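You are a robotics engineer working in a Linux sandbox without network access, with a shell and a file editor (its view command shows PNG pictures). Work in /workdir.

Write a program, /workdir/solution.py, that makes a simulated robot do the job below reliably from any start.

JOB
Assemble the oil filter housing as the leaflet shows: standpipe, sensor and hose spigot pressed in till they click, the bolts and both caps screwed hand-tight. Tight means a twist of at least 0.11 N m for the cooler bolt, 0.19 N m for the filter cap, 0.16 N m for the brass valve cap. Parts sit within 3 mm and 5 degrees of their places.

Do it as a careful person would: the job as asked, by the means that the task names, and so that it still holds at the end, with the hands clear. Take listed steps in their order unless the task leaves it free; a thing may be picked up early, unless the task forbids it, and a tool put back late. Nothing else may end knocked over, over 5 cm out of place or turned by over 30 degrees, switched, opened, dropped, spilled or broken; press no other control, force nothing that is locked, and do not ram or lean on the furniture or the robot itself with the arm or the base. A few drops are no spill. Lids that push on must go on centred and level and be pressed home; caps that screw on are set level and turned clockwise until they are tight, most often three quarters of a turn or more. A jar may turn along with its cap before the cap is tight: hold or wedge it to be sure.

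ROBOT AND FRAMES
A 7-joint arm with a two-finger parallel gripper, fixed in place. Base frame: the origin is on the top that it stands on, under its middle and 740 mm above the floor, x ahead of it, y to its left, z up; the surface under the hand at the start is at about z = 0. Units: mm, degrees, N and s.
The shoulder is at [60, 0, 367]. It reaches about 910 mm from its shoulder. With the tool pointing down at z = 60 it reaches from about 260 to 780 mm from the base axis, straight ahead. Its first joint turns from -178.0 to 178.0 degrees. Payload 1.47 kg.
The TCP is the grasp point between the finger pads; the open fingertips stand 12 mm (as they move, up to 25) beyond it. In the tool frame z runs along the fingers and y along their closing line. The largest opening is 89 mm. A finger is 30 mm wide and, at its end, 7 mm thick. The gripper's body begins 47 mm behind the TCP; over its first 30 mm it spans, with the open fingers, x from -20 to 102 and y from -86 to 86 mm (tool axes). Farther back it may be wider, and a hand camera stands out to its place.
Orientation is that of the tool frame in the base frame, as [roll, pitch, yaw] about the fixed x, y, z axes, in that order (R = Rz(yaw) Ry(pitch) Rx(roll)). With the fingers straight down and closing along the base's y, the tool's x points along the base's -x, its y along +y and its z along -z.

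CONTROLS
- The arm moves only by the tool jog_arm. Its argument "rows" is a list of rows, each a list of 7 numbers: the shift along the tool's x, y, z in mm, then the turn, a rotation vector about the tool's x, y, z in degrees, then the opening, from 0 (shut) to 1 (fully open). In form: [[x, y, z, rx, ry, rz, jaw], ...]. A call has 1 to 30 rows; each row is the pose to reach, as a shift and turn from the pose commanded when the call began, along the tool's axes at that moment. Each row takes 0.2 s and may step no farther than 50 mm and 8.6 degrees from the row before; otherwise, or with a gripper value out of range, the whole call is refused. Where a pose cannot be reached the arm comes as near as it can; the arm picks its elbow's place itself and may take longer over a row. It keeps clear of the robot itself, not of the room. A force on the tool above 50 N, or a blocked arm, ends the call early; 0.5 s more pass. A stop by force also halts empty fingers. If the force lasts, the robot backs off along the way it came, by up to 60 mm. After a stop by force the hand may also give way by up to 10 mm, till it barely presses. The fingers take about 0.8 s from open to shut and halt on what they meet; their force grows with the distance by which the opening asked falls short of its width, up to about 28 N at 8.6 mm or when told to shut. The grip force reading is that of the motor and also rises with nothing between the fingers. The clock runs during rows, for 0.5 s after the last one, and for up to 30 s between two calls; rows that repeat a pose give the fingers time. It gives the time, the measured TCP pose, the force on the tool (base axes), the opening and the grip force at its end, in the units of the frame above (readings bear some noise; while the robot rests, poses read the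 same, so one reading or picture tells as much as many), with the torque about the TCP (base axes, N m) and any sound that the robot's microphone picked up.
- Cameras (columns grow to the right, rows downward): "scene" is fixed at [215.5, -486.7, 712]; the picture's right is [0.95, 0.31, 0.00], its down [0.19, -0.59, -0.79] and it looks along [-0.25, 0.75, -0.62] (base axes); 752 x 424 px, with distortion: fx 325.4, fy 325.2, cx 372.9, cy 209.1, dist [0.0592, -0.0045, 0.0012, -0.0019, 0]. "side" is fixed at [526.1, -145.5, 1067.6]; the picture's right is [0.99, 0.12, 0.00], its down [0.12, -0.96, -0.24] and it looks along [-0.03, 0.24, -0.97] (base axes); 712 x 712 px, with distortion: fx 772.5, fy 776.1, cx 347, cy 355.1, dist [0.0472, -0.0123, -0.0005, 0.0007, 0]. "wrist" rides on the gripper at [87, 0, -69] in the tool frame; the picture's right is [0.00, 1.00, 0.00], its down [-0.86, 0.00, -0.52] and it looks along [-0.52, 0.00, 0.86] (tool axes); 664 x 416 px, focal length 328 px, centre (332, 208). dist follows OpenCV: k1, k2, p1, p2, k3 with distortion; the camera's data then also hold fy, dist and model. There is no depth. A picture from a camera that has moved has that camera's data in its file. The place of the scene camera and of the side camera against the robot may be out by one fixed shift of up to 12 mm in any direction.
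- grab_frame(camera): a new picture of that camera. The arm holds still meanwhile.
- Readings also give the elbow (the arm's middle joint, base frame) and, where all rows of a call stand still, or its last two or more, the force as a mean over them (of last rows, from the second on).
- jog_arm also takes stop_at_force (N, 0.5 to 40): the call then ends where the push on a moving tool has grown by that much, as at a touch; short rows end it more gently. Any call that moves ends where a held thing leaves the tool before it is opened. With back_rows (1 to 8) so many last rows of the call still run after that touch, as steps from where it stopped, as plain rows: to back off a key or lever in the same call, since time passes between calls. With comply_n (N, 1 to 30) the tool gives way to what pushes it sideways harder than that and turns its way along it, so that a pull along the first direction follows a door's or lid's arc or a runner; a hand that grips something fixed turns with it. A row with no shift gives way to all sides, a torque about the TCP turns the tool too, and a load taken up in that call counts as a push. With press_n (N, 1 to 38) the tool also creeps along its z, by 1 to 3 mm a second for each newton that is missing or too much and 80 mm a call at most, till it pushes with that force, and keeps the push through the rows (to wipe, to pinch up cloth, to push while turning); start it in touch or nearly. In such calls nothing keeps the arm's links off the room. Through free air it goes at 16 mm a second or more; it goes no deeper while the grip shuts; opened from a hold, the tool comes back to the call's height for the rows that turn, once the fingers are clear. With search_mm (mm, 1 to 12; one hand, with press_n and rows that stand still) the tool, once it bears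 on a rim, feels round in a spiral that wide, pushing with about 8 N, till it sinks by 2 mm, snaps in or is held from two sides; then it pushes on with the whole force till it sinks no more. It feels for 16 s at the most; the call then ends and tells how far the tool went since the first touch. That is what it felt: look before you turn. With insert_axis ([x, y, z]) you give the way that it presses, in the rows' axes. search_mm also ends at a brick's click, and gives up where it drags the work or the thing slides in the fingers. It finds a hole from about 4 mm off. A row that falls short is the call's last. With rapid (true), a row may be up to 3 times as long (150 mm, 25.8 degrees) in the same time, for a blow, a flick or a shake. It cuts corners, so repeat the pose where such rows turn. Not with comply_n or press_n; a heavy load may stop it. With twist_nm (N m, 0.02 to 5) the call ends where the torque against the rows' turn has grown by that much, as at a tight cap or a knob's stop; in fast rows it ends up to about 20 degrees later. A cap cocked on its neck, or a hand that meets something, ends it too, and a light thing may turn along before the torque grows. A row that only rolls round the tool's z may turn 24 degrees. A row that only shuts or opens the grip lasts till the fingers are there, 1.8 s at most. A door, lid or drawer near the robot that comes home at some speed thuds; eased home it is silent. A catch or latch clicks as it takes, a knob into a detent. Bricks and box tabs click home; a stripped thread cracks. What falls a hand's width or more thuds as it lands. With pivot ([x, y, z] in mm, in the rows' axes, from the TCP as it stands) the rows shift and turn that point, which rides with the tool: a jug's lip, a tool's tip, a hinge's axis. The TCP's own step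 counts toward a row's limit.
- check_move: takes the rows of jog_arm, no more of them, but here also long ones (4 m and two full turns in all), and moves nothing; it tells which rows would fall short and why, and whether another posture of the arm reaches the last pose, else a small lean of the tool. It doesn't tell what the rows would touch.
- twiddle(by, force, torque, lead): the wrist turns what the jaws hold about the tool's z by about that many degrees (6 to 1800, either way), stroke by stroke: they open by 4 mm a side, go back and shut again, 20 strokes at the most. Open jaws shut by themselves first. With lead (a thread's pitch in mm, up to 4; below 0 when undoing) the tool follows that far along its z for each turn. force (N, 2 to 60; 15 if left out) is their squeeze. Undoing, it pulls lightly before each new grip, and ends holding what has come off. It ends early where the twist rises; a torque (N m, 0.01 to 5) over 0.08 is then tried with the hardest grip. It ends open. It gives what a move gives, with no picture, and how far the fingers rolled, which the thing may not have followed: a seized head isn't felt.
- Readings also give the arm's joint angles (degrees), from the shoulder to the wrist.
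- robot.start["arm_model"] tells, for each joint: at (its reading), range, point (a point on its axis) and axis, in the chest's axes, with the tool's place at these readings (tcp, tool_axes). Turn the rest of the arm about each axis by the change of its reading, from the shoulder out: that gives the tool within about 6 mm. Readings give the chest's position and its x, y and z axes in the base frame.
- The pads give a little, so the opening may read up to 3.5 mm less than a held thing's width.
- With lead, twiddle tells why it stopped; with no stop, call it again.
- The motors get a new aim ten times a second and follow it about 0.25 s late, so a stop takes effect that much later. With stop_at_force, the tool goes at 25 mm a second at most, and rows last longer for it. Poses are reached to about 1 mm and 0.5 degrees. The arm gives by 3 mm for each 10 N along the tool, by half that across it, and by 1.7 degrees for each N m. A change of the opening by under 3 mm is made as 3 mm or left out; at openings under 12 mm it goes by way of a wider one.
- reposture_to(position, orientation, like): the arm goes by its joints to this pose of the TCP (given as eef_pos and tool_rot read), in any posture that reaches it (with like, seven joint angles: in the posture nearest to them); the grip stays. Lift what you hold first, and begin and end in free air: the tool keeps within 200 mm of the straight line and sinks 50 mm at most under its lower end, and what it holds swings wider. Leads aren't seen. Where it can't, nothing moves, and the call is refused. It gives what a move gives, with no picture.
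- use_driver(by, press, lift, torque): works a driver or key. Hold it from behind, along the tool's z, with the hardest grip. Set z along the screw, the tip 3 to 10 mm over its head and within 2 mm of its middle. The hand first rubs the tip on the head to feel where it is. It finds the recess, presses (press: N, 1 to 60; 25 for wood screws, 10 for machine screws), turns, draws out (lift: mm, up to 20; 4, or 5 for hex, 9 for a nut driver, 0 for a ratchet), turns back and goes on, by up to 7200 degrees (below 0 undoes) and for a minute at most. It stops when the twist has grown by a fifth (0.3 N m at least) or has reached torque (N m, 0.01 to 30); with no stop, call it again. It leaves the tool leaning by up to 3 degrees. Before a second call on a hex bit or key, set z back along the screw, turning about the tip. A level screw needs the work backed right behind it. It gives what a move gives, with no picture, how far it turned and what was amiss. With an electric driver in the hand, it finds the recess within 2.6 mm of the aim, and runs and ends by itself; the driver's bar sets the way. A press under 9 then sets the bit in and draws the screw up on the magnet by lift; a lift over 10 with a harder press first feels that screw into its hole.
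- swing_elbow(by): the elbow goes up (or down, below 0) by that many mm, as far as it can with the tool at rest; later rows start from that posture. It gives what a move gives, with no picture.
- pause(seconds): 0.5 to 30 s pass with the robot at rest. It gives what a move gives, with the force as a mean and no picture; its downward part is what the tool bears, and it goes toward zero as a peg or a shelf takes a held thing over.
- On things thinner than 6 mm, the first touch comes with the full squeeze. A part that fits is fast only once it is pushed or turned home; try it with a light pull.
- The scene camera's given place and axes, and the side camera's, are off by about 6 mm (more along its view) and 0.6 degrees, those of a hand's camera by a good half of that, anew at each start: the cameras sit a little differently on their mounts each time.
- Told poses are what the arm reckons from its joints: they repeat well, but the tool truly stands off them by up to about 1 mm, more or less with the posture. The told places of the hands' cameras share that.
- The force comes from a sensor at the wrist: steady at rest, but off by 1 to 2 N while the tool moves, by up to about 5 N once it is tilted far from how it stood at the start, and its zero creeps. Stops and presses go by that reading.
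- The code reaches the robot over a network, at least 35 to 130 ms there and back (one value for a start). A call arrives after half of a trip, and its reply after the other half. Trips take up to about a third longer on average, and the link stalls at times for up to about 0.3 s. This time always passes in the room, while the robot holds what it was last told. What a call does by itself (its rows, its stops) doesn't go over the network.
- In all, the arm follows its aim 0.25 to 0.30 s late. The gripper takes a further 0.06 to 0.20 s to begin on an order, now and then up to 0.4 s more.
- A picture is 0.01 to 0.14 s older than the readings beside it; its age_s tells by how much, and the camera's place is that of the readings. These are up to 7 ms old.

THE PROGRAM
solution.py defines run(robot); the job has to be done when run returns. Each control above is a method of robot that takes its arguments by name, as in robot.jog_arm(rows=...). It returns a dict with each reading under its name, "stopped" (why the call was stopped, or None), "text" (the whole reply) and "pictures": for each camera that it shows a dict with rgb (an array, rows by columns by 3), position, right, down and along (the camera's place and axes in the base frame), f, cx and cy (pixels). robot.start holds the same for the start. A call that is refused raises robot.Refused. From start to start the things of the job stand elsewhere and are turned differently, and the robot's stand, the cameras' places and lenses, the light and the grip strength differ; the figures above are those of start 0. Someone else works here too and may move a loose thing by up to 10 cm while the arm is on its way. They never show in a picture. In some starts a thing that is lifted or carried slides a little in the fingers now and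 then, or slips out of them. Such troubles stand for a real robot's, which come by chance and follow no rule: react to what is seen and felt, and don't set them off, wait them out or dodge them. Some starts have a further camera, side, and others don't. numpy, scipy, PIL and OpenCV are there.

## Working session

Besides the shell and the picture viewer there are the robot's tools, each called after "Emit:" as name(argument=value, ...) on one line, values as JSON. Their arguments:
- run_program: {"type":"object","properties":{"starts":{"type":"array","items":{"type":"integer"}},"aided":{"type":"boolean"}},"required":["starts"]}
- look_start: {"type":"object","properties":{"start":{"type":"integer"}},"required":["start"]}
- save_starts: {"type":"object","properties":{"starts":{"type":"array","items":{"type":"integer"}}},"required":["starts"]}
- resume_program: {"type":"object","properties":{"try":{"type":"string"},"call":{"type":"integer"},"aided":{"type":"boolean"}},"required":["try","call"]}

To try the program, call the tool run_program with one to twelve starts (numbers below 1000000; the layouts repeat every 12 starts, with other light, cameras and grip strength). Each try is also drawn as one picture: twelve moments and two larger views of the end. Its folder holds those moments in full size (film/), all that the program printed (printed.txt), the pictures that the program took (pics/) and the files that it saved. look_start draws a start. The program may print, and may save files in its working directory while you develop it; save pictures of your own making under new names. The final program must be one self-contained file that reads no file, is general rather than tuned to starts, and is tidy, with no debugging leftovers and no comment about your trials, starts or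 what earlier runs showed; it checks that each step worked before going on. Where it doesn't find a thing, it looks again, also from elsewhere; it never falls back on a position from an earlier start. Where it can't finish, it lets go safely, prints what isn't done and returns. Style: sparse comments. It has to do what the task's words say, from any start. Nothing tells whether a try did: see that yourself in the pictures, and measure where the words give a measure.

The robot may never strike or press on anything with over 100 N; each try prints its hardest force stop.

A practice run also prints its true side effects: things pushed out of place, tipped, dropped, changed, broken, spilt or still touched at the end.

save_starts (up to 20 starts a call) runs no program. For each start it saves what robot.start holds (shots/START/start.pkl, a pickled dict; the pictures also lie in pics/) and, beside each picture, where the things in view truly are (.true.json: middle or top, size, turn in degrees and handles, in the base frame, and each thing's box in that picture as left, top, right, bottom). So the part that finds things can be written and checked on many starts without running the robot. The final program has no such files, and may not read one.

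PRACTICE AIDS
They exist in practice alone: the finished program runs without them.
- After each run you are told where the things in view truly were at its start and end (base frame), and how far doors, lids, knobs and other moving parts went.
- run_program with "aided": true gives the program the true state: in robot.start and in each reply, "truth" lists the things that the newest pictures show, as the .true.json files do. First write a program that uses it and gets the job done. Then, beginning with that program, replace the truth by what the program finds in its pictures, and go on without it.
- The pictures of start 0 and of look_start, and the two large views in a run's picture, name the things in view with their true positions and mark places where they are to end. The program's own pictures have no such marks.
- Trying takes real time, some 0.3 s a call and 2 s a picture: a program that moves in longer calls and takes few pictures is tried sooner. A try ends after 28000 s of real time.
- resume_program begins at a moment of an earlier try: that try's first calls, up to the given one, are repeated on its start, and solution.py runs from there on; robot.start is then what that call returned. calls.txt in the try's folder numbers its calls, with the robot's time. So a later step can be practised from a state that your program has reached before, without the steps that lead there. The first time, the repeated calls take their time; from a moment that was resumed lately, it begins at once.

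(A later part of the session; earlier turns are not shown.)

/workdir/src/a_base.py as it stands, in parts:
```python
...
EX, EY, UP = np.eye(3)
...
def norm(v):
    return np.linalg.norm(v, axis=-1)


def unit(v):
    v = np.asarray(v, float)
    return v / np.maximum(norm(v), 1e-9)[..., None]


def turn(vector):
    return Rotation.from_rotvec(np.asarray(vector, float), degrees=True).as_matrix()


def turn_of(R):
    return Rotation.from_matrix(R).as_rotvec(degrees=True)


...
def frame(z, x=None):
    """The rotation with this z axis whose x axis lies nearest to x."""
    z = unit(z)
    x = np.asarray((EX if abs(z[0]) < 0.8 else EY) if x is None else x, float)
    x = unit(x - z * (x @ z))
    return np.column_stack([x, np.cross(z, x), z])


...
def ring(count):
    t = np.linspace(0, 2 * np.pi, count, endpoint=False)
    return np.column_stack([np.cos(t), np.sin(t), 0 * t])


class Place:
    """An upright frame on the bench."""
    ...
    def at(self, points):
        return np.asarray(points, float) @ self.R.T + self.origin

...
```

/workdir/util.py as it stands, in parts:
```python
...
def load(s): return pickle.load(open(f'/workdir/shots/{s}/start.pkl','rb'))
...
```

View /workdir/v/a.png

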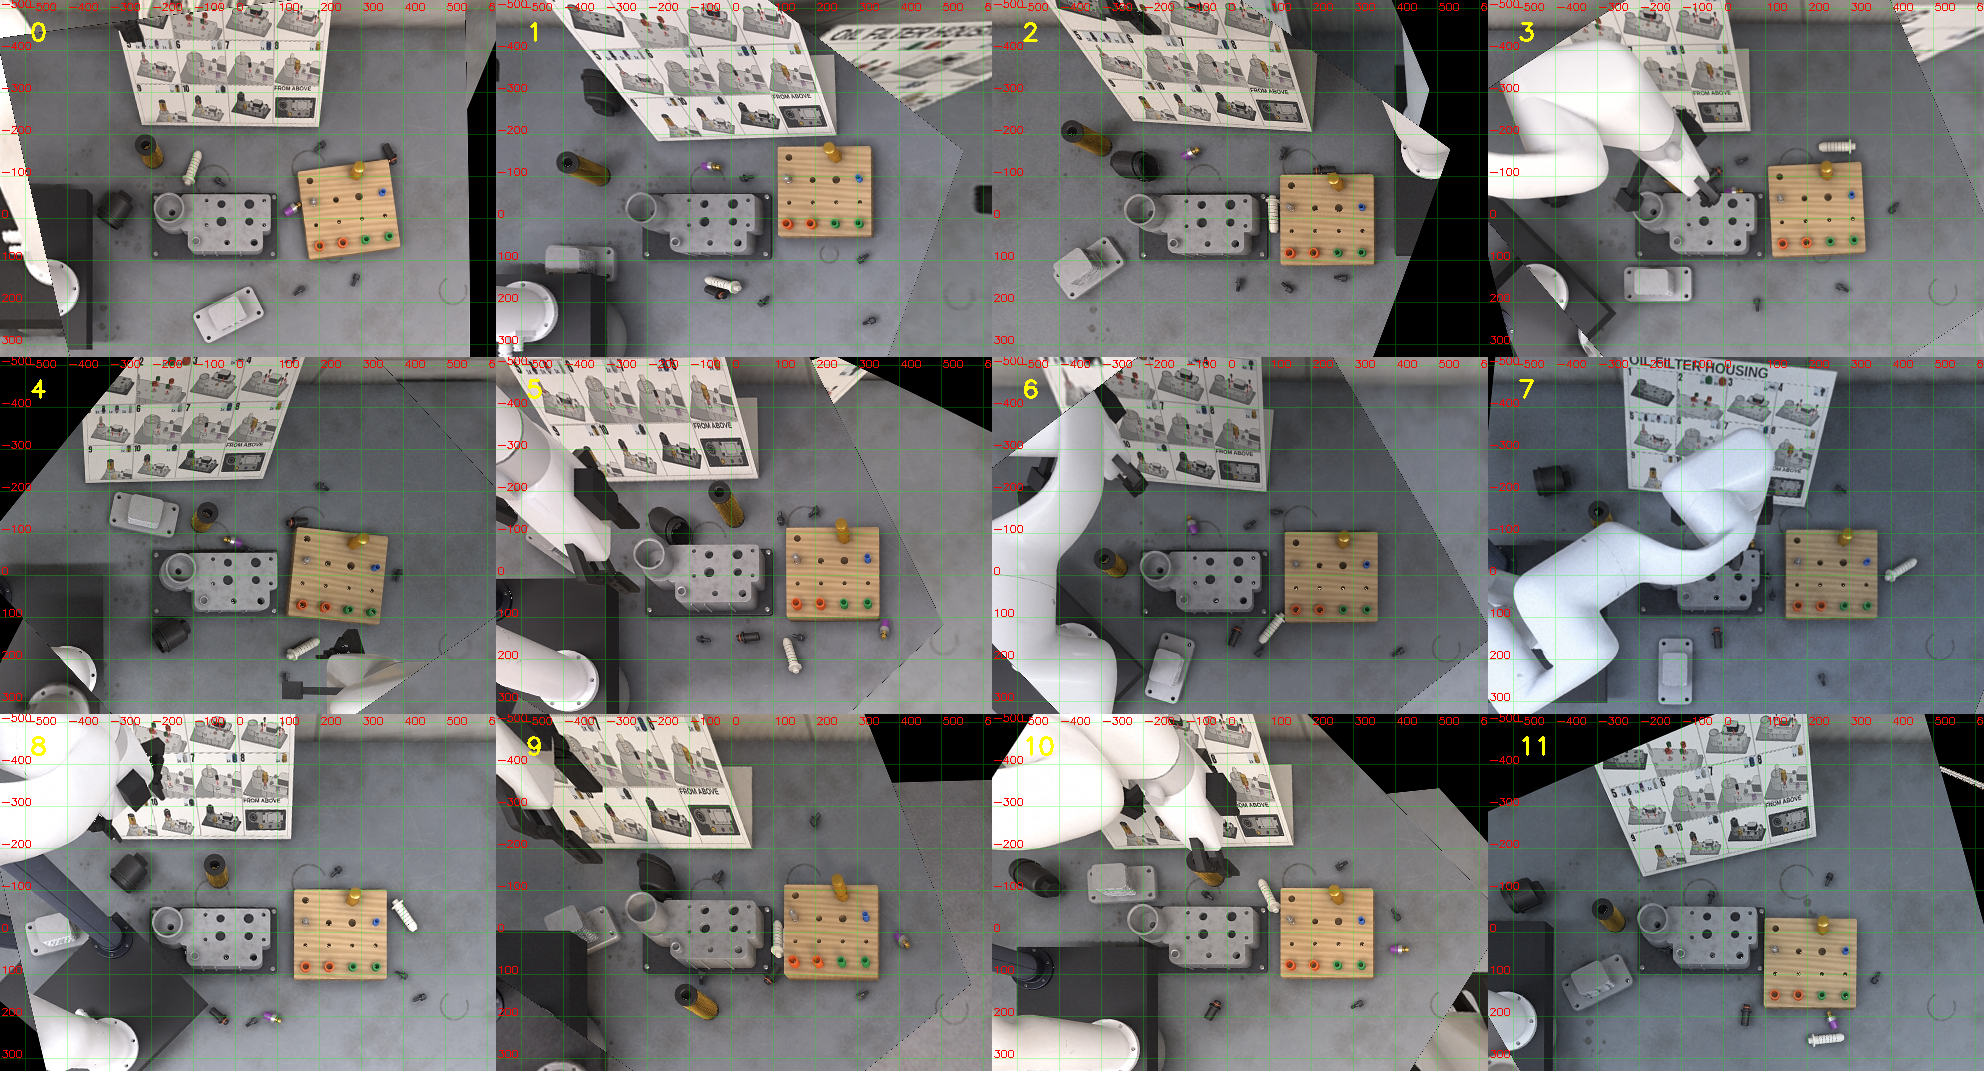

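```bash
cd /workdir
cat > src/b_world.py <<'E'


# ---------------------------------------------------------------- the things of the job

DECK = 43.7
LEDGE = 8.0
RACK_TOP = 26.0
FLANGE = 9.0
BORE = np.array([-145.0, 0.0])
BOSS = np.array([-89.0, -68.0])
BOSS_TOP = 53.0
RIM = 74.6

# Holes in the housing's frame: x, y and radius.
HOLES = {
    "orange seal": [(-32, -20, 11.4), (32, 20, 11.4)],
    "green seal": [(32, -20, 9.4), (-32, 20, 9.4)],
    "bolt": [(-66, 28, 4.4), (66, 28, 4.4), (-66, -28, 4.4), (66, -28, 4.4)],
    "sensor": [(-19, -68, 6.4)],
    "spigot": [(43, -68, 8.4)],
}

# Where things stand in the rack's frame: x, y and the height of their foot.
RACK_SEATS = {
    "orange seal": [(0, 0, 26), (54, 0, 26)],
    "green seal": [(108, 0, 26), (162, 0, 26)],
    "piston": [(0, 104, 21)],
    "spring": [(162, 104, 21)],
    "brass cap": [(108, 156, 26)],
}

# Outlines of the round parts from foot to top: height along the axis, radius.
PROFILES = {
    "orange seal": [(0, 10.5), (14, 10.5)],
    "green seal": [(0, 8.5), (14, 8.5)],
    "bolt": [(0, 2.9), (1, 3.7), (18.5, 3.7), (18.5, 8.2), (20, 8.2), (20, 7.5), (30, 7.3)],
    "sensor": [(0, 4.6), (1.5, 5.7), (15, 5.7), (15, 11), (24.5, 11), (24.5, 9.2), (42, 8.6)],
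    "spigot": [(0, 7.5), (14, 7.5), (14, 13), (18, 13), (18, 10), (50, 10)],
    "standpipe": [(0, 5.6), (1.5, 6.8), (10, 6.8), (10, 15), (14, 15), (14, 10), (74, 10), (84, 6.5)],
    "piston": [(0, 7), (20, 7), (20, 3.5), (28, 3.2)],
    "spring": [(0, 6.4), (19, 6.4)],
    "brass cap": [(0, 14.5), (11, 14.5), (11, 13), (44, 13)],
    "filter": [(0, 23.5), (72, 23.5)],
    "filter cap": [(0, 28.5), (10, 28.5), (10, 32.5), (15, 32.5), (15, 30), (66, 29.5), (70, 26), (70, 17), (80, 17)],
}
COOLER_PLATE = (78, 40)
COOLER_BLOCK = (37, 28.5)
COOLER_TOP = 47.0
LEAFLET = (420, 320)
LEAFLET_LEAN = 20.0


class Solid:
    """A box whose edges along its z are rounded; with full rounding, a cylinder."""

    def __init__(self, centre, R, half, corner=0.0):
        self.centre, self.R = np.asarray(centre, float), R
        self.half, self.corner = np.asarray(half, float), corner
        self.reach = np.abs(R) @ self.half

    def distance(self, points):
        d = np.abs((points - self.centre) @ self.R) - self.half
        x, y, z = d[..., 0] + self.corner, d[..., 1] + self.corner, d[..., 2]
        side = np.hypot(np.maximum(x, 0), np.maximum(y, 0)) + np.minimum(np.maximum(x, y), 0) - self.corner
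        return np.hypot(np.maximum(side, 0), np.maximum(z, 0)) + np.minimum(np.maximum(side, z), 0)


def block(place, low, high, corner=0.0):
    low, high = np.array(low, float), np.array(high, float)
    return Solid(place.at((low + high) / 2), place.R, (high - low) / 2, corner)


def pillar(place, xy, radius, low, high):
    return Solid(place.at([xy[0], xy[1], (low + high) / 2]), place.R, (radius, radius, (high - low) / 2), radius)


def clearance(points, radii, solids, limit=30.0):
    """How far each ball stands off the solids and the bench, up to the limit."""
    flat = points.reshape(-1, 3)
    radii = np.broadcast_to(radii, points.shape[:-1]).ravel()
    out = np.minimum(limit, flat[:, 2] - radii)
    span = radii + limit
    low, high = (flat - span[:, None]).min(0), (flat + span[:, None]).max(0)
    x, y, z = flat.T.copy()
    for s in solids:
        if (s.centre - s.reach > high).any() or (s.centre + s.reach < low).any():
            continue
        i = np.flatnonzero(np.abs(z - s.centre[2]) < span + s.reach[2])
        i = i[(np.abs(x[i] - s.centre[0]) < span[i] + s.reach[0]) & (np.abs(y[i] - s.centre[1]) < span[i] + s.reach[1])]
        if len(i):
            out[i] = np.minimum(out[i], s.distance(flat[i]) - radii[i])
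    return out.reshape(points.shape[:-1])


def hidden(points, eye, solids, start=2.0):
    """Which points the solids hide from the eye."""
    flat = points.reshape(-1, 3)
    out = np.zeros(len(flat), bool)
    for s in solids:
        o, d = (flat - s.centre) @ s.R, (eye - flat) @ s.R
        length = norm(d)
        d = d / length[:, None] + 1e-9
        a, b = (-s.half - o) / d, (s.half - o) / d
        near, far = np.maximum(np.minimum(a, b).max(1), start), np.minimum(np.maximum(a, b).min(1), length)
        i = np.flatnonzero((near < far) & ~out)
        if len(i):
            t = near[i, None] + (far - near)[i, None] * np.linspace(0.04, 0.96, 9)
            out[i] = s.distance(flat[i, None] + t[..., None] * (d[i] @ s.R.T)[:, None]).min(1) < -0.3
    return out.reshape(points.shape[:-1])


class Part:
    """A part with the middle of its foot at pos; the z of R points to its top."""

    def __init__(self, kind, pos, R):
        self.kind, self.pos, self.R = kind, np.array(pos, float), R
        self.fitted = False
        self.score = 0.0

    @property
    def axis(self):
        return self.R[:, 2]

    @property
    def length(self):
        return COOLER_TOP if self.kind == "cooler" else PROFILES[self.kind][-1][0]

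    @property
    def radius(self):
        return 85.0 if self.kind == "cooler" else max(r for _, r in PROFILES[self.kind])

    @property
    def middle(self):
        return self.pos + self.axis * self.length / 2

    def moved(self, pos, R):
        return Part(self.kind, pos, R)

    def solids(self):
        if self.kind == "cooler":
            return [Solid(self.pos + self.axis * FLANGE / 2, self.R, (*COOLER_PLATE, FLANGE / 2), 9),
                    Solid(self.middle, self.R, (*COOLER_BLOCK, COOLER_TOP / 2), 9)]
        out = []
        for (s0, r0), (s1, r1) in zip(PROFILES[self.kind], PROFILES[self.kind][1:]):
            if s1 > s0:
                r = (r0 + r1) / 2
                out.append(Solid(self.pos + self.axis * (s0 + s1) / 2, self.R, (r, r, (s1 - s0) / 2), r))
        return out

    def balls(self):
        """Balls that stand for the part while it is carried: x, y, z, radius in its own frame."""
        if self.kind == "cooler":
            return np.array([(x, y, 4.5, 4.5) for x in np.linspace(-74, 74, 11) for y in np.linspace(-36, 36, 6)])
        out = []
        for s in Part(self.kind, (0, 0, 0), np.eye(3)).solids():
            r, z, h = s.half[0], s.centre[2], s.half[2]
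            size = min(r, h, 6.0)
            for level in np.linspace(z - h + size, z + h - size, int(np.ceil(h / size / 1.5))):
                around = ring(10 if r > 12 else 6) * (r - size) if r > size + 0.5 else np.zeros((1, 3))
                out += [(x, y, level, size) for x, y, _ in around]
        return np.array(out)


BASE = Place((0, 0), 0)
STAND = [
    block(BASE, (-138, -128, 68), (140, 216, 101)),
    pillar(BASE, (0, 0), 128, 0, 70),
    pillar(BASE, (-92, 172), 29, 100, 1400),
    pillar(BASE, (-92, 172), 44, 100, 118),
]
COLUMN = pillar(BASE, (60, 0), 52, 100, 330)


class World:
    """What is known of the bench."""

    def __init__(self):
        self.housing = self.rack = self.leaflet = None
        self.parts = []

    def loose(self, kind):
        return [p for p in self.parts if p.kind == kind and not p.fitted]

    def fitted(self, kind):
        return [p for p in self.parts if p.kind == kind and p.fitted]

    def housing_solids(self, cup=True):
        h = self.housing
        out = [block(h, (-203, -98, 0), (97, 58, LEDGE), 6),
               block(h, (-124, -42, 0), (81, 42, DECK), 10),
               block(h, (-108, -89, 0), (63, -20, DECK), 12),
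               pillar(h, BORE, 39, 0, DECK),
               pillar(h, BOSS, 10.5, DECK, BOSS_TOP)]
        out += [pillar(h, xy, 5.5, LEDGE, 12) for xy in itertools.product((-193, 87), (-88, 48))]
        return out + [pillar(h, BORE, 33.5, DECK, RIM)] * cup

    def room(self):
        out = list(STAND)
        if self.housing is None:
            return out
        out.append(block(self.housing, (-2000, 440, -100), (2000, 900, 2000)))
        if self.leaflet is None:
            return out + [block(self.housing, (-400, 130, 0), (260, 440, 150)),
                          block(self.housing, (-400, 180, 0), (260, 440, 310))]
        R = self.leaflet.R @ turn(-EX * LEAFLET_LEAN)
        w, h = LEAFLET[0] / 2 + 5, LEAFLET[1] / 2
        return out + [Solid(self.leaflet.origin + R @ (0, 6, h), R, (w, 10, h + 4)),
                      block(self.leaflet, (-w, 55, 0), (w, 215, 150))]

    def solids(self, without=(), cup=True):
        out = self.room()
        if self.housing is not None:
            out += self.housing_solids(cup)
        if self.rack is not None:
            out.append(block(self.rack, (-27, -27, 0), (189, 183, RACK_TOP), 3))
        for part in self.parts:
            if not any(part is w for w in without):
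                out += part.solids()
        return out

    def floor(self, point):
        """The height of the fixed surface under a point."""
        tops = [0.0]
        for s in self.housing_solids(False)[:4] + [block(self.rack, (-27, -27, 0), (189, 183, RACK_TOP))]:
            if s.distance(np.array([point[0], point[1], s.centre[2]])) < 0:
                tops.append(s.centre[2] + s.half[2])
        return max(tops)
E
cat > src/c_motion.py <<'E'


# ---------------------------------------------------------------- the arm's shape and paths

# The arm with all joints at zero.
JOINT_POINTS = np.array([[60, 0, 367], [60, 0, 367], [60, 0, 660], [112.5, 0, 660],
                         [35, 0, 1002.5], [35, 0, 1002.5], [-41, 0, 1099.5]])
JOINT_AXES = np.array([UP, EY, UP, EY, UP, EY, UP])
TCP_AT_ZERO = np.array([-41, 0, 1249.5])
TOOL_AT_ZERO = np.diag([-1.0, -1.0, 1.0])
JOINT_LOW = np.array([-171, -110, -168, 27, -168, -55, -168.0])
JOINT_HIGH = np.array([171, 112, 168, 173, 168, 128, 168.0])
SHOULDER = JOINT_POINTS[0]
OPEN = 88.8
CAMERA_AT = np.array([87.0, 0.0, -69.0])
CAMERA_AXES = frame((-0.517, 0, 0.856), EY)

# Link, ball centre with all joints at zero, radius.
ARM_BALLS = np.array([
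    (0, 60, -25, 367, 60), (0, 60, 25, 367, 60),
    (1, 60, 85, 367, 60), (1, 60, 90, 425, 54), (1, 60, 75, 480, 54), (1, 60, 20, 510, 54), (1, 60, 0, 550, 52),
    (2, 70, 0, 595, 52), (2, 112, 30, 660, 58), (2, 112, -15, 660, 58), (2, 95, 25, 625, 54),
    (3, 112, -70, 660, 58), (3, 75, -75, 700, 50), (3, 38, -65, 738, 52), (3, 35, 0, 738, 54),
    (3, 35, 0, 780, 50), (3, 35, 0, 820, 50),
    (4, 35, 0, 850, 49), (4, 35, -35, 885, 43), (4, 35, -60, 922, 40), (4, 35, -62, 962, 42), (4, 35, -55, 1002, 50),
    (5, 35, -10, 1002, 52), (5, 35, 28, 1002, 52), (5, -5, 8, 1002, 52), (5, -43, 0, 995, 53),
    (5, -41, 0, 1035, 47), (5, -41, 0, 1068, 44),
], float)
ARM_LINKS = ARM_BALLS[:, 0].astype(int)


def tip_of(gap):
    """How far the fingertips stand beyond the TCP."""
    return float(np.sqrt(55 ** 2 - (gap / 2 - 8.9) ** 2) - 30)


def finger_balls(gap):
    tip, inner = tip_of(gap), gap / 2
    out = [(x, inner + 3.5, tip - z, 3.5) for x in np.linspace(-12, 12, 5) for z in (3.5, 9, 15, 22, 30, 38)]
    out += [(x, inner + y, tip - 1, 1) for x in np.linspace(-14, 14, 5) for y in (1, 6)]
    out += [(x, inner + y, tip - z, 1) for x in (-14.5, 14.5) for y in (1, 6) for z in (5, 10, 16)]
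    out += [(x, inner + 9, tip - z, 4.5) for x in (-6, 0, 6) for z in (15, 22, 29, 36)]
    out += [(x, inner + 8, tip - 45, 9) for x in (-8, 8)]
    knuckle = np.array([inner + 9, tip - 45])
    corner = np.array([np.interp(gap, (0, 27, OPEN), (44, 55, 76)), np.interp(gap, (0, 27, OPEN), (-50, -54, -75))])
    for share in (0.35, 0.7, 1.0):
        out.append((0, *(knuckle + share * (corner - knuckle)), 13))
    out.append((0, *(corner + (40, -90)) / 2, 14))
    out = np.array(out)
    return np.vstack([out, out * (1, -1, 1, 1)])


BODY_BALLS = np.array(
    [(x, y, -57, 12) for x in (-10, 10) for y in (-38, -19, 0, 19, 38)]
    + [(x, y, z, 18) for x in (-18, 18) for y in (-35, -12, 12, 35) for z in (-72, -95)]
    + [(0, y, z, 40) for y in (-15, 15) for z in (-115, -140)]
    + [(0, 0, -172, 42), (0, -44, -168, 16)]
    + [(-47, y, z, 16) for y in (-9, 9) for z in (-89, -106)]
    + [(93, 0, -81, 25), (70, 0, -102, 14), (50, 0, -113, 14)], float)


def hand_balls(gap, load=None):
    """Balls of the hand in the tool's frame; load is a part with its pose in that frame."""
    out = [finger_balls(gap), BODY_BALLS]
    if load is not None:
        b = load.balls()
        out.append(np.column_stack([b[:, :3] @ load.R.T + load.pos, b[:, 3]]))
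    return np.vstack(out)


def hand_clearance(p, R, balls, solids, limit=12.0):
    """The least clearance of the hand at each of several poses."""
    points = balls[:, :3] @ np.swapaxes(R, -1, -2) + p[..., None, :]
    return clearance(points, balls[:, 3], solids + [COLUMN], limit).min(-1)


def about(axis, degrees):
    a = np.radians(degrees)[..., None, None]
    K = np.cross(np.eye(3), axis)
    return np.eye(3) + np.sin(a) * K + (1 - np.cos(a)) * (K @ K)


def links(q):
    """Turn and shift of each link from its place at zero, for rows of joint angles."""
    R, t = np.tile(np.eye(3), (len(q), 1, 1)), np.zeros((len(q), 3))
    turns, shifts = [], []
    for i in range(7):
        pivot = R @ JOINT_POINTS[i] + t
        R = R @ about(JOINT_AXES[i], q[:, i])
        t = pivot - R @ JOINT_POINTS[i]
        turns.append(R)
        shifts.append(t)
    return np.stack(turns, 1), np.stack(shifts, 1)


def tool_pose(q):
    R, t = links(np.atleast_2d(q))
    return R[:, 6] @ TCP_AT_ZERO + t[:, 6], R[:, 6] @ TOOL_AT_ZERO


def arm_clearance(q, solids, hand=None, limit=30.0):
    """The least clearance of the arm, and of the hand if given, for rows of joint angles."""
    R, t = links(q)
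    points = (R[:, ARM_LINKS] @ ARM_BALLS[:, 1:4, None])[..., 0] + t[:, ARM_LINKS]
    radii = ARM_BALLS[:, 4]
    out = clearance(points, radii, solids, limit).min(1)
    low, far = ARM_LINKS < 2, ARM_LINKS > 3
    own = norm(points[:, far, None] - points[:, None, low]) - radii[far, None] - radii[low]
    out = np.minimum(out, own.min((1, 2)) + 14)
    out = np.minimum(out, (COLUMN.distance(points[:, far]) - radii[far]).min(1) + 6)
    p, T = R[:, 6] @ TCP_AT_ZERO + t[:, 6], R[:, 6] @ TOOL_AT_ZERO
    bulk = np.array([(93, 0, -81, 25), (0, 45, -65, 40), (0, -45, -65, 40), (0, 0, -120, 55), (0, 0, 0, 40)])
    near = ARM_LINKS < 4
    body = bulk[:, :3] @ np.swapaxes(T, 1, 2) + p[:, None]
    own = norm(body[:, :, None] - points[:, None, near]) - bulk[:, 3, None] - radii[near]
    out = np.minimum(out, own.min((1, 2)) + 5)
    return out if hand is None else np.minimum(out, hand_clearance(p, T, hand, solids, limit))


def postures(p, R, step=4.0):
    """The postures that reach each pose, sampled along joint 7: angles (n, k, 7) and cost (n, k)."""
    q7 = np.tile(np.arange(JOINT_LOW[6], JOINT_HIGH[6] + 1, step), 2)
    side = np.repeat([1.0, -1.0], len(q7) // 2)
    R6 = (R @ TOOL_AT_ZERO)[:, None] @ about(UP, -q7)
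    span = p[:, None] - R6 @ (TCP_AT_ZERO - JOINT_POINTS[5]) - SHOULDER
    upper, fore = JOINT_POINTS[3] - SHOULDER, JOINT_POINTS[4] - JOINT_POINTS[3]
    bend = (norm(span) ** 2 - upper @ upper - fore @ fore) / (2 * norm(upper) * norm(fore))
    q4 = np.arccos(np.clip(bend, -1, 1)) + np.arctan2(upper[0], upper[2]) - np.arctan2(fore[0], fore[2])
    s4, c4 = np.sin(q4), np.cos(q4)
    beta = np.arctan2(c4 * upper[0] - s4 * upper[2] + fore[0], s4 * upper[0] + c4 * upper[2] + fore[2])
    n, y6 = unit(span), R6[..., 1]
    along = (n * y6).sum(-1)
    across = y6 - along[..., None] * n
    sb, cb = np.sin(beta)[..., None], np.cos(beta)[..., None]
    c = -cb[..., 0] * along / (np.abs(sb[..., 0]) * np.maximum(norm(across), 1e-6))
    across = unit(across)
    m = c[..., None] * across + (side * np.sqrt(np.maximum(0, 1 - c * c)))[..., None] * np.cross(n, across)
    z4 = cb * n + np.abs(sb) * m
    x4 = (n - cb * z4) / sb
    y4 = np.cross(z4, x4)
    x3, z3 = c4[..., None] * x4 - s4[..., None] * z4, s4[..., None] * x4 + c4[..., None] * z4
    q5 = np.arctan2(-(y6 * x4).sum(-1), (y6 * y4).sum(-1))
    q6 = np.arctan2((R6[..., 2] * np.cross(y6, z4)).sum(-1), (R6[..., 2] * z4).sum(-1))
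    both = []
    for s in (1, -1):
        both.append(np.stack([np.arctan2(s * z3[..., 1], s * z3[..., 0]), s * np.arccos(np.clip(z3[..., 2], -1, 1)),
                              np.arctan2(s * y4[..., 2], -s * x3[..., 2]), q4, q5, q6,
                              np.broadcast_to(np.radians(q7), q4.shape)], -1))
    q = np.degrees(np.concatenate(both, 1))
    room = np.minimum(q - JOINT_LOW, JOINT_HIGH - q)
    valid = np.tile((np.abs(bend) < 1) & (np.abs(c) < 1), 2) & (room.min(-1) > 0)
    level = unit(np.cross(UP, n))
    swivel = np.tile(np.degrees(np.arccos(np.clip((y4 * level).sum(-1), -1, 1))), 2)
    cost = ((swivel / 45) ** 2 + (q[..., 2] / 90) ** 2 + (q[..., 4] / 130) ** 2
            + (np.maximum(0, 1 - room / (20, 20, 25, 14, 25, 20, 30)) ** 2).sum(-1) * 2)
    return q, np.where(valid, cost, np.inf)


def follow(q, p, R):
    """The postures nearest to rows of joint angles that reach the given poses, and their misses."""
    q = np.array(np.atleast_2d(q), float)
    for _ in range(7):
        T, t = links(q)
        tcp = T[:, 6] @ TCP_AT_ZERO + t[:, 6]
        error = np.hstack([(p - tcp) / 300, np.radians(turn_of(R @ np.swapaxes(T[:, 6] @ TOOL_AT_ZERO, 1, 2)))])
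        axes = (T @ JOINT_AXES[:, :, None])[..., 0]
        arms = tcp[:, None] - (T @ JOINT_POINTS[:, :, None])[..., 0] - t
        J = np.concatenate([np.cross(axes, arms) / 300, axes], 2)
        move = (J @ np.linalg.solve(np.swapaxes(J, 1, 2) @ J + 3e-4 * np.eye(6), error[..., None]))[..., 0]
        q += np.degrees(move * np.minimum(1, 0.3 / (np.abs(move).max(1, keepdims=True) + 1e-9)))
    return q, norm(error) * 300


def within_limits(q):
    return ((q > JOINT_LOW - 1) & (q < JOINT_HIGH + 1)).all(-1)


def travel(a, b):
    return norm((b - a) * (1, 1, 0.7, 0.8, 0.5, 0.5, 0.35))


def line_posture(points, R, solids, near=None, extra=None):
    """The best posture from which the tool can follow the points at one orientation.

    Returns the joint angles at each point and a cost, or None.
    """
    q, cost = (a[0] for a in postures(points[-1][None], R[None], 3.0))
    if near is not None:
        cost = cost + travel(near, q) / 200
    if extra is not None:
        cost = cost + extra(q)
    order = np.argsort(cost)[:min(70, np.isfinite(cost).sum())]
    if not len(order):
        return None
    q, cost = q[order], cost[order]
    room = arm_clearance(q, solids)
    keep = np.flatnonzero(room > 2)
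    keep = keep[np.argsort((cost + (30 - room) / 15)[keep])[:12]]
    if not len(keep):
        return None
    chain, cost, room = [q[keep]], cost[keep], room[keep]
    for p in points[-2::-1]:
        q, miss = follow(chain[0], p, R)
        cost = np.where((miss < 1) & within_limits(q), cost + (np.abs(q - chain[0]).max(1) / 40) ** 2, np.inf)
        room = np.minimum(room, arm_clearance(q, solids))
        chain.insert(0, q)
    cost = np.where(room > 2, cost + (30 - room) / 15, np.inf)
    i = cost.argmin()
    return (np.array(chain)[:, i], float(cost[i])) if np.isfinite(cost[i]) else None


class Router:
    """Finds a chain of straight moves in joint space that keeps the arm and hand off the solids."""

    MARGIN = 16.0

    def __init__(self, solids, hand, rng):
        self.solids, self.hand, self.rng = solids, hand, rng
        self.ends, self.slack = None, None

    def fits(self, q):
        off = np.stack([travel(end, q) for end in self.ends], 1)
        need = np.minimum(self.MARGIN, (self.slack + off * 0.6).min(1))
        return arm_clearance(q, self.solids, self.hand, self.MARGIN + 1) >= need

    def reach(self, a, b):
        """The share of the way from a to b that is free."""
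        share = np.linspace(0, 1, int(travel(a, b) / 1.6) + 2)[1:]
        for i in range(0, len(share), 24):
            ok = self.fits(a + share[i:i + 24, None] * (b - a))
            if not ok.all():
                return max(0.0, share[i + ok.argmin()] - 2 * share[0])
        return 1.0

    def free(self, a, b):
        return self.fits(a + np.linspace(0.1, 0.9, 7)[:, None] * (b - a)).all() and self.reach(a, b) == 1

    def raised(self, q, height):
        p, R = tool_pose(q)
        inward = unit((SHOULDER - p[0]) * (1, 1, 0)) * (0.5 if q[3] < 60 else 0)
        return np.clip(follow(q, p + (UP + inward) * height, R)[0][0], JOINT_LOW, JOINT_HIGH)

    def route(self, start, goal, rounds=500):
        self.ends = np.array([start, goal])
        self.slack = arm_clearance(self.ends, self.solids, self.hand, self.MARGIN + 1) - 1.5
        if self.free(start, goal):
            return [start, goal]
        for height in (40, 90, 160):
            for way in ([self.raised((start + goal) / 2, height)],
                        [self.raised(start, height), self.raised(goal, height)]):
                path = [start, *way, goal]
                if all(self.free(a, b) for a, b in zip(path, path[1:])):
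                    return self.shorten(path)
        return self.grow(start, goal, rounds)

    def grow(self, start, goal, rounds):
        trees = [([start], [-1]), ([goal], [-1])]

        def extend(tree, target, most):
            nodes, parents = tree
            i = int(travel(np.array(nodes), target).argmin())
            full = min(1.0, most / (travel(nodes[i], target) + 1e-6))
            end = nodes[i] + (target - nodes[i]) * full
            share = self.reach(nodes[i], end)
            if share * travel(nodes[i], end) < 2 and share < 1:
                return 0.0
            nodes.append(nodes[i] + (end - nodes[i]) * share)
            parents.append(i)
            return share * full

        for n in range(rounds):
            one, other = trees[n % 2], trees[1 - n % 2]
            if n < 4:
                target = self.raised(one[0][0], 120 if n < 2 else 250)
            else:
                centre = start + (goal - start) * self.rng.random()
                target = np.clip(centre + self.rng.normal(0, 25 + 50 * self.rng.random(), 7), JOINT_LOW, JOINT_HIGH)
            if extend(one, target, 50) and extend(other, one[0][-1], 1e4) == 1:
                halves = []
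                for nodes, parents in trees:
                    i, half = len(nodes) - 1, []
                    while i >= 0:
                        half.append(nodes[i])
                        i = parents[i]
                    halves.append(half)
                return self.shorten(halves[0][::-1] + halves[1][1:])
        return None

    def shorten(self, path):
        for _ in range(3):
            out, i = [path[0]], 0
            while i < len(path) - 1:
                i = next(j for j in range(len(path) - 1, i, -1) if j == i + 1 or self.free(path[i], path[j]))
                out.append(path[i])
            for i in range(1, len(out) - 1):
                for share in (0.6, 0.3):
                    q = out[i] + ((out[i - 1] + out[i + 1]) / 2 - out[i]) * share
                    if self.free(out[i - 1], q) and self.free(q, out[i + 1]):
                        out[i] = q
                        break
            path = out
        return path
E
cat > t_ik.py <<'E'
import time
for f in ('a_base','b_world','c_motion'): exec(open(f'src/{f}.py').read())
np.set_printoptions(precision=1,suppress=True,linewidth=160)
q0=np.array([[20,30,10,100,30,60,40.],[100,-20,-50,140,-60,20,-100]])
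p,R=tool_pose(q0); t=time.time(); q,c=postures(p,R); print(time.time()-t,q.shape)
for i in range(2):
    ok=np.isfinite(c[i]); P,T=tool_pose(q[i][ok]); print(ok.sum(),np.abs(P-p[i]).max(),np.abs(T-R[i]).max(),q[i][c[i].argmin()])
w=World(); w.housing=Place((41,377),45); w.leaflet=Place(w.housing.at([-100,220,0]),45); w.rack=Place(w.housing.at([170,-88,0]),45)
S=w.solids(); hb=hand_balls(60); print(len(hb))
start=np.array([108.7,-17.9,6,130.3,2,67.4,-66.5])
for tgt in ([-239,90,35],[-213,305,35],[302,688,40],[226,257,30]):
  best=None
  for yaw in range(0,360,30):
   for tilt in (0,25):
    R=turn(UP*yaw)@turn(EY*(180-tilt)); p=np.array(tgt,float); pts=np.array([p-R[:,2]*80,p-R[:,2]*40,p])
    if hand_clearance(pts,R[None],hb,S).min()<2: continue
    r=line_posture(pts,R,S,start)
    if r and (best is None or r[1]<best[1]): best=(r[0],r[1],yaw,tilt)
  print(tgt,best and (best[0][0],best[1:]))
  if best:
    t=time.time(); path=Router(S,hb,np.random.default_rng(0)).route(start,best[0][0]); print(time.time()-t,None if path is None else np.array(path))
E
python3 t_ik.py
```

```text
0.0008554458618164062 (2, 340, 7)
13 978.1233364280088 1.785321854895941 [  -9.5 -106.8  -72.3   99.1  -39.2   64.1   84. ]
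29 643.6338195689575 1.189152589784066 [  49.5  -84.     4.1  145.   -10.9    8.3 -136. ]
179
[-239, 90, 35] None
[-213, 305, 35] None
[302, 688, 40] None
[226, 257, 30] (array([ 51.7,  -0. ,   5.5, 162.4,   0. ,  17.6, -62.9]), (0.994090719638122, 300, 0))
0.004896640777587891 [[108.7 -17.9   6.  130.3   2.   67.4 -66.5]
 [ 51.7  -0.    5.5 162.4   0.   17.6 -62.9]]
```

```bash
cd /workdir; sed -i 's/x3, z3 = c4\[..., None\] \* x4 - s4\[..., None\] \* z4, s4\[..., None\] \* x4 + c4\[..., None\] \* z4/x3, z3 = c4[..., None] * x4 + s4[..., None] * z4, c4[..., None] * z4 - s4[..., None] * x4/' src/c_motion.py; time python3 t_ik.py
```

```text
0.0009307861328125 (2, 340, 7)
39 4.547473508864641e-13 8.326672684688674e-16 [ 20.  30.  10. 100.  30.  60.  40.]
101 1.5347723092418164e-12 3.4416913763379853e-15 [  44.4  -13.8    5.   144.4  -21.5    9.1 -128. ]
179
[-239, 90, 35] (array([-142.8,   20.8,  -40.8,  138.6,   -0.4,   46.4,  -33.9]), (1.6812198701304102, 30, 25))
0.011748313903808594 [[ 108.7  -17.9    6.   130.3    2.    67.4  -66.5]
 [-142.8   20.8  -40.8  138.6   -0.4   46.4  -33.9]]
[-213, 305, 35] (array([ 79.1,  29.8,  39.5, 127.8,   3.4,  42.6,  54.1]), (0.8187683234776737, 240, 25))
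0.11750531196594238 [[108.7 -17.9   6.  130.3   2.   67.4 -66.5]
 [ 72.7   5.6   2.1 116.   18.9  50.1 -12.2]
 [ 79.1  29.8  39.5 127.8   3.4  42.6  54.1]]
[302, 688, 40] (array([  80.8,   51.8,   -6.8,   82.8,  -25.5,   30.8, -112.4]), (0.6518402255075261, 30, 25))
0.0811002254486084 [[ 108.7  -17.9    6.   130.3    2.    67.4  -66.5]
 [  88.1    2.5   -4.3   81.9  -24.2   44.  -107.7]
 [  80.8   51.8   -6.8   82.8  -25.5   30.8 -112.4]]
[226, 257, 30] (array([ 73.1,  17.8,  -7.2, 136.2, -10.2,  49.6, -15.9]), (0.41312210595406756, 270, 25))
0.004561185836791992 [[108.7 -17.9   6.  130.3   2.   67.4 -66.5]
 [ 73.1  17.8  -7.2 136.2 -10.2  49.6 -15.9]]
real	0m1.192s
user	0m1.349s
sys	0m0.044s
```

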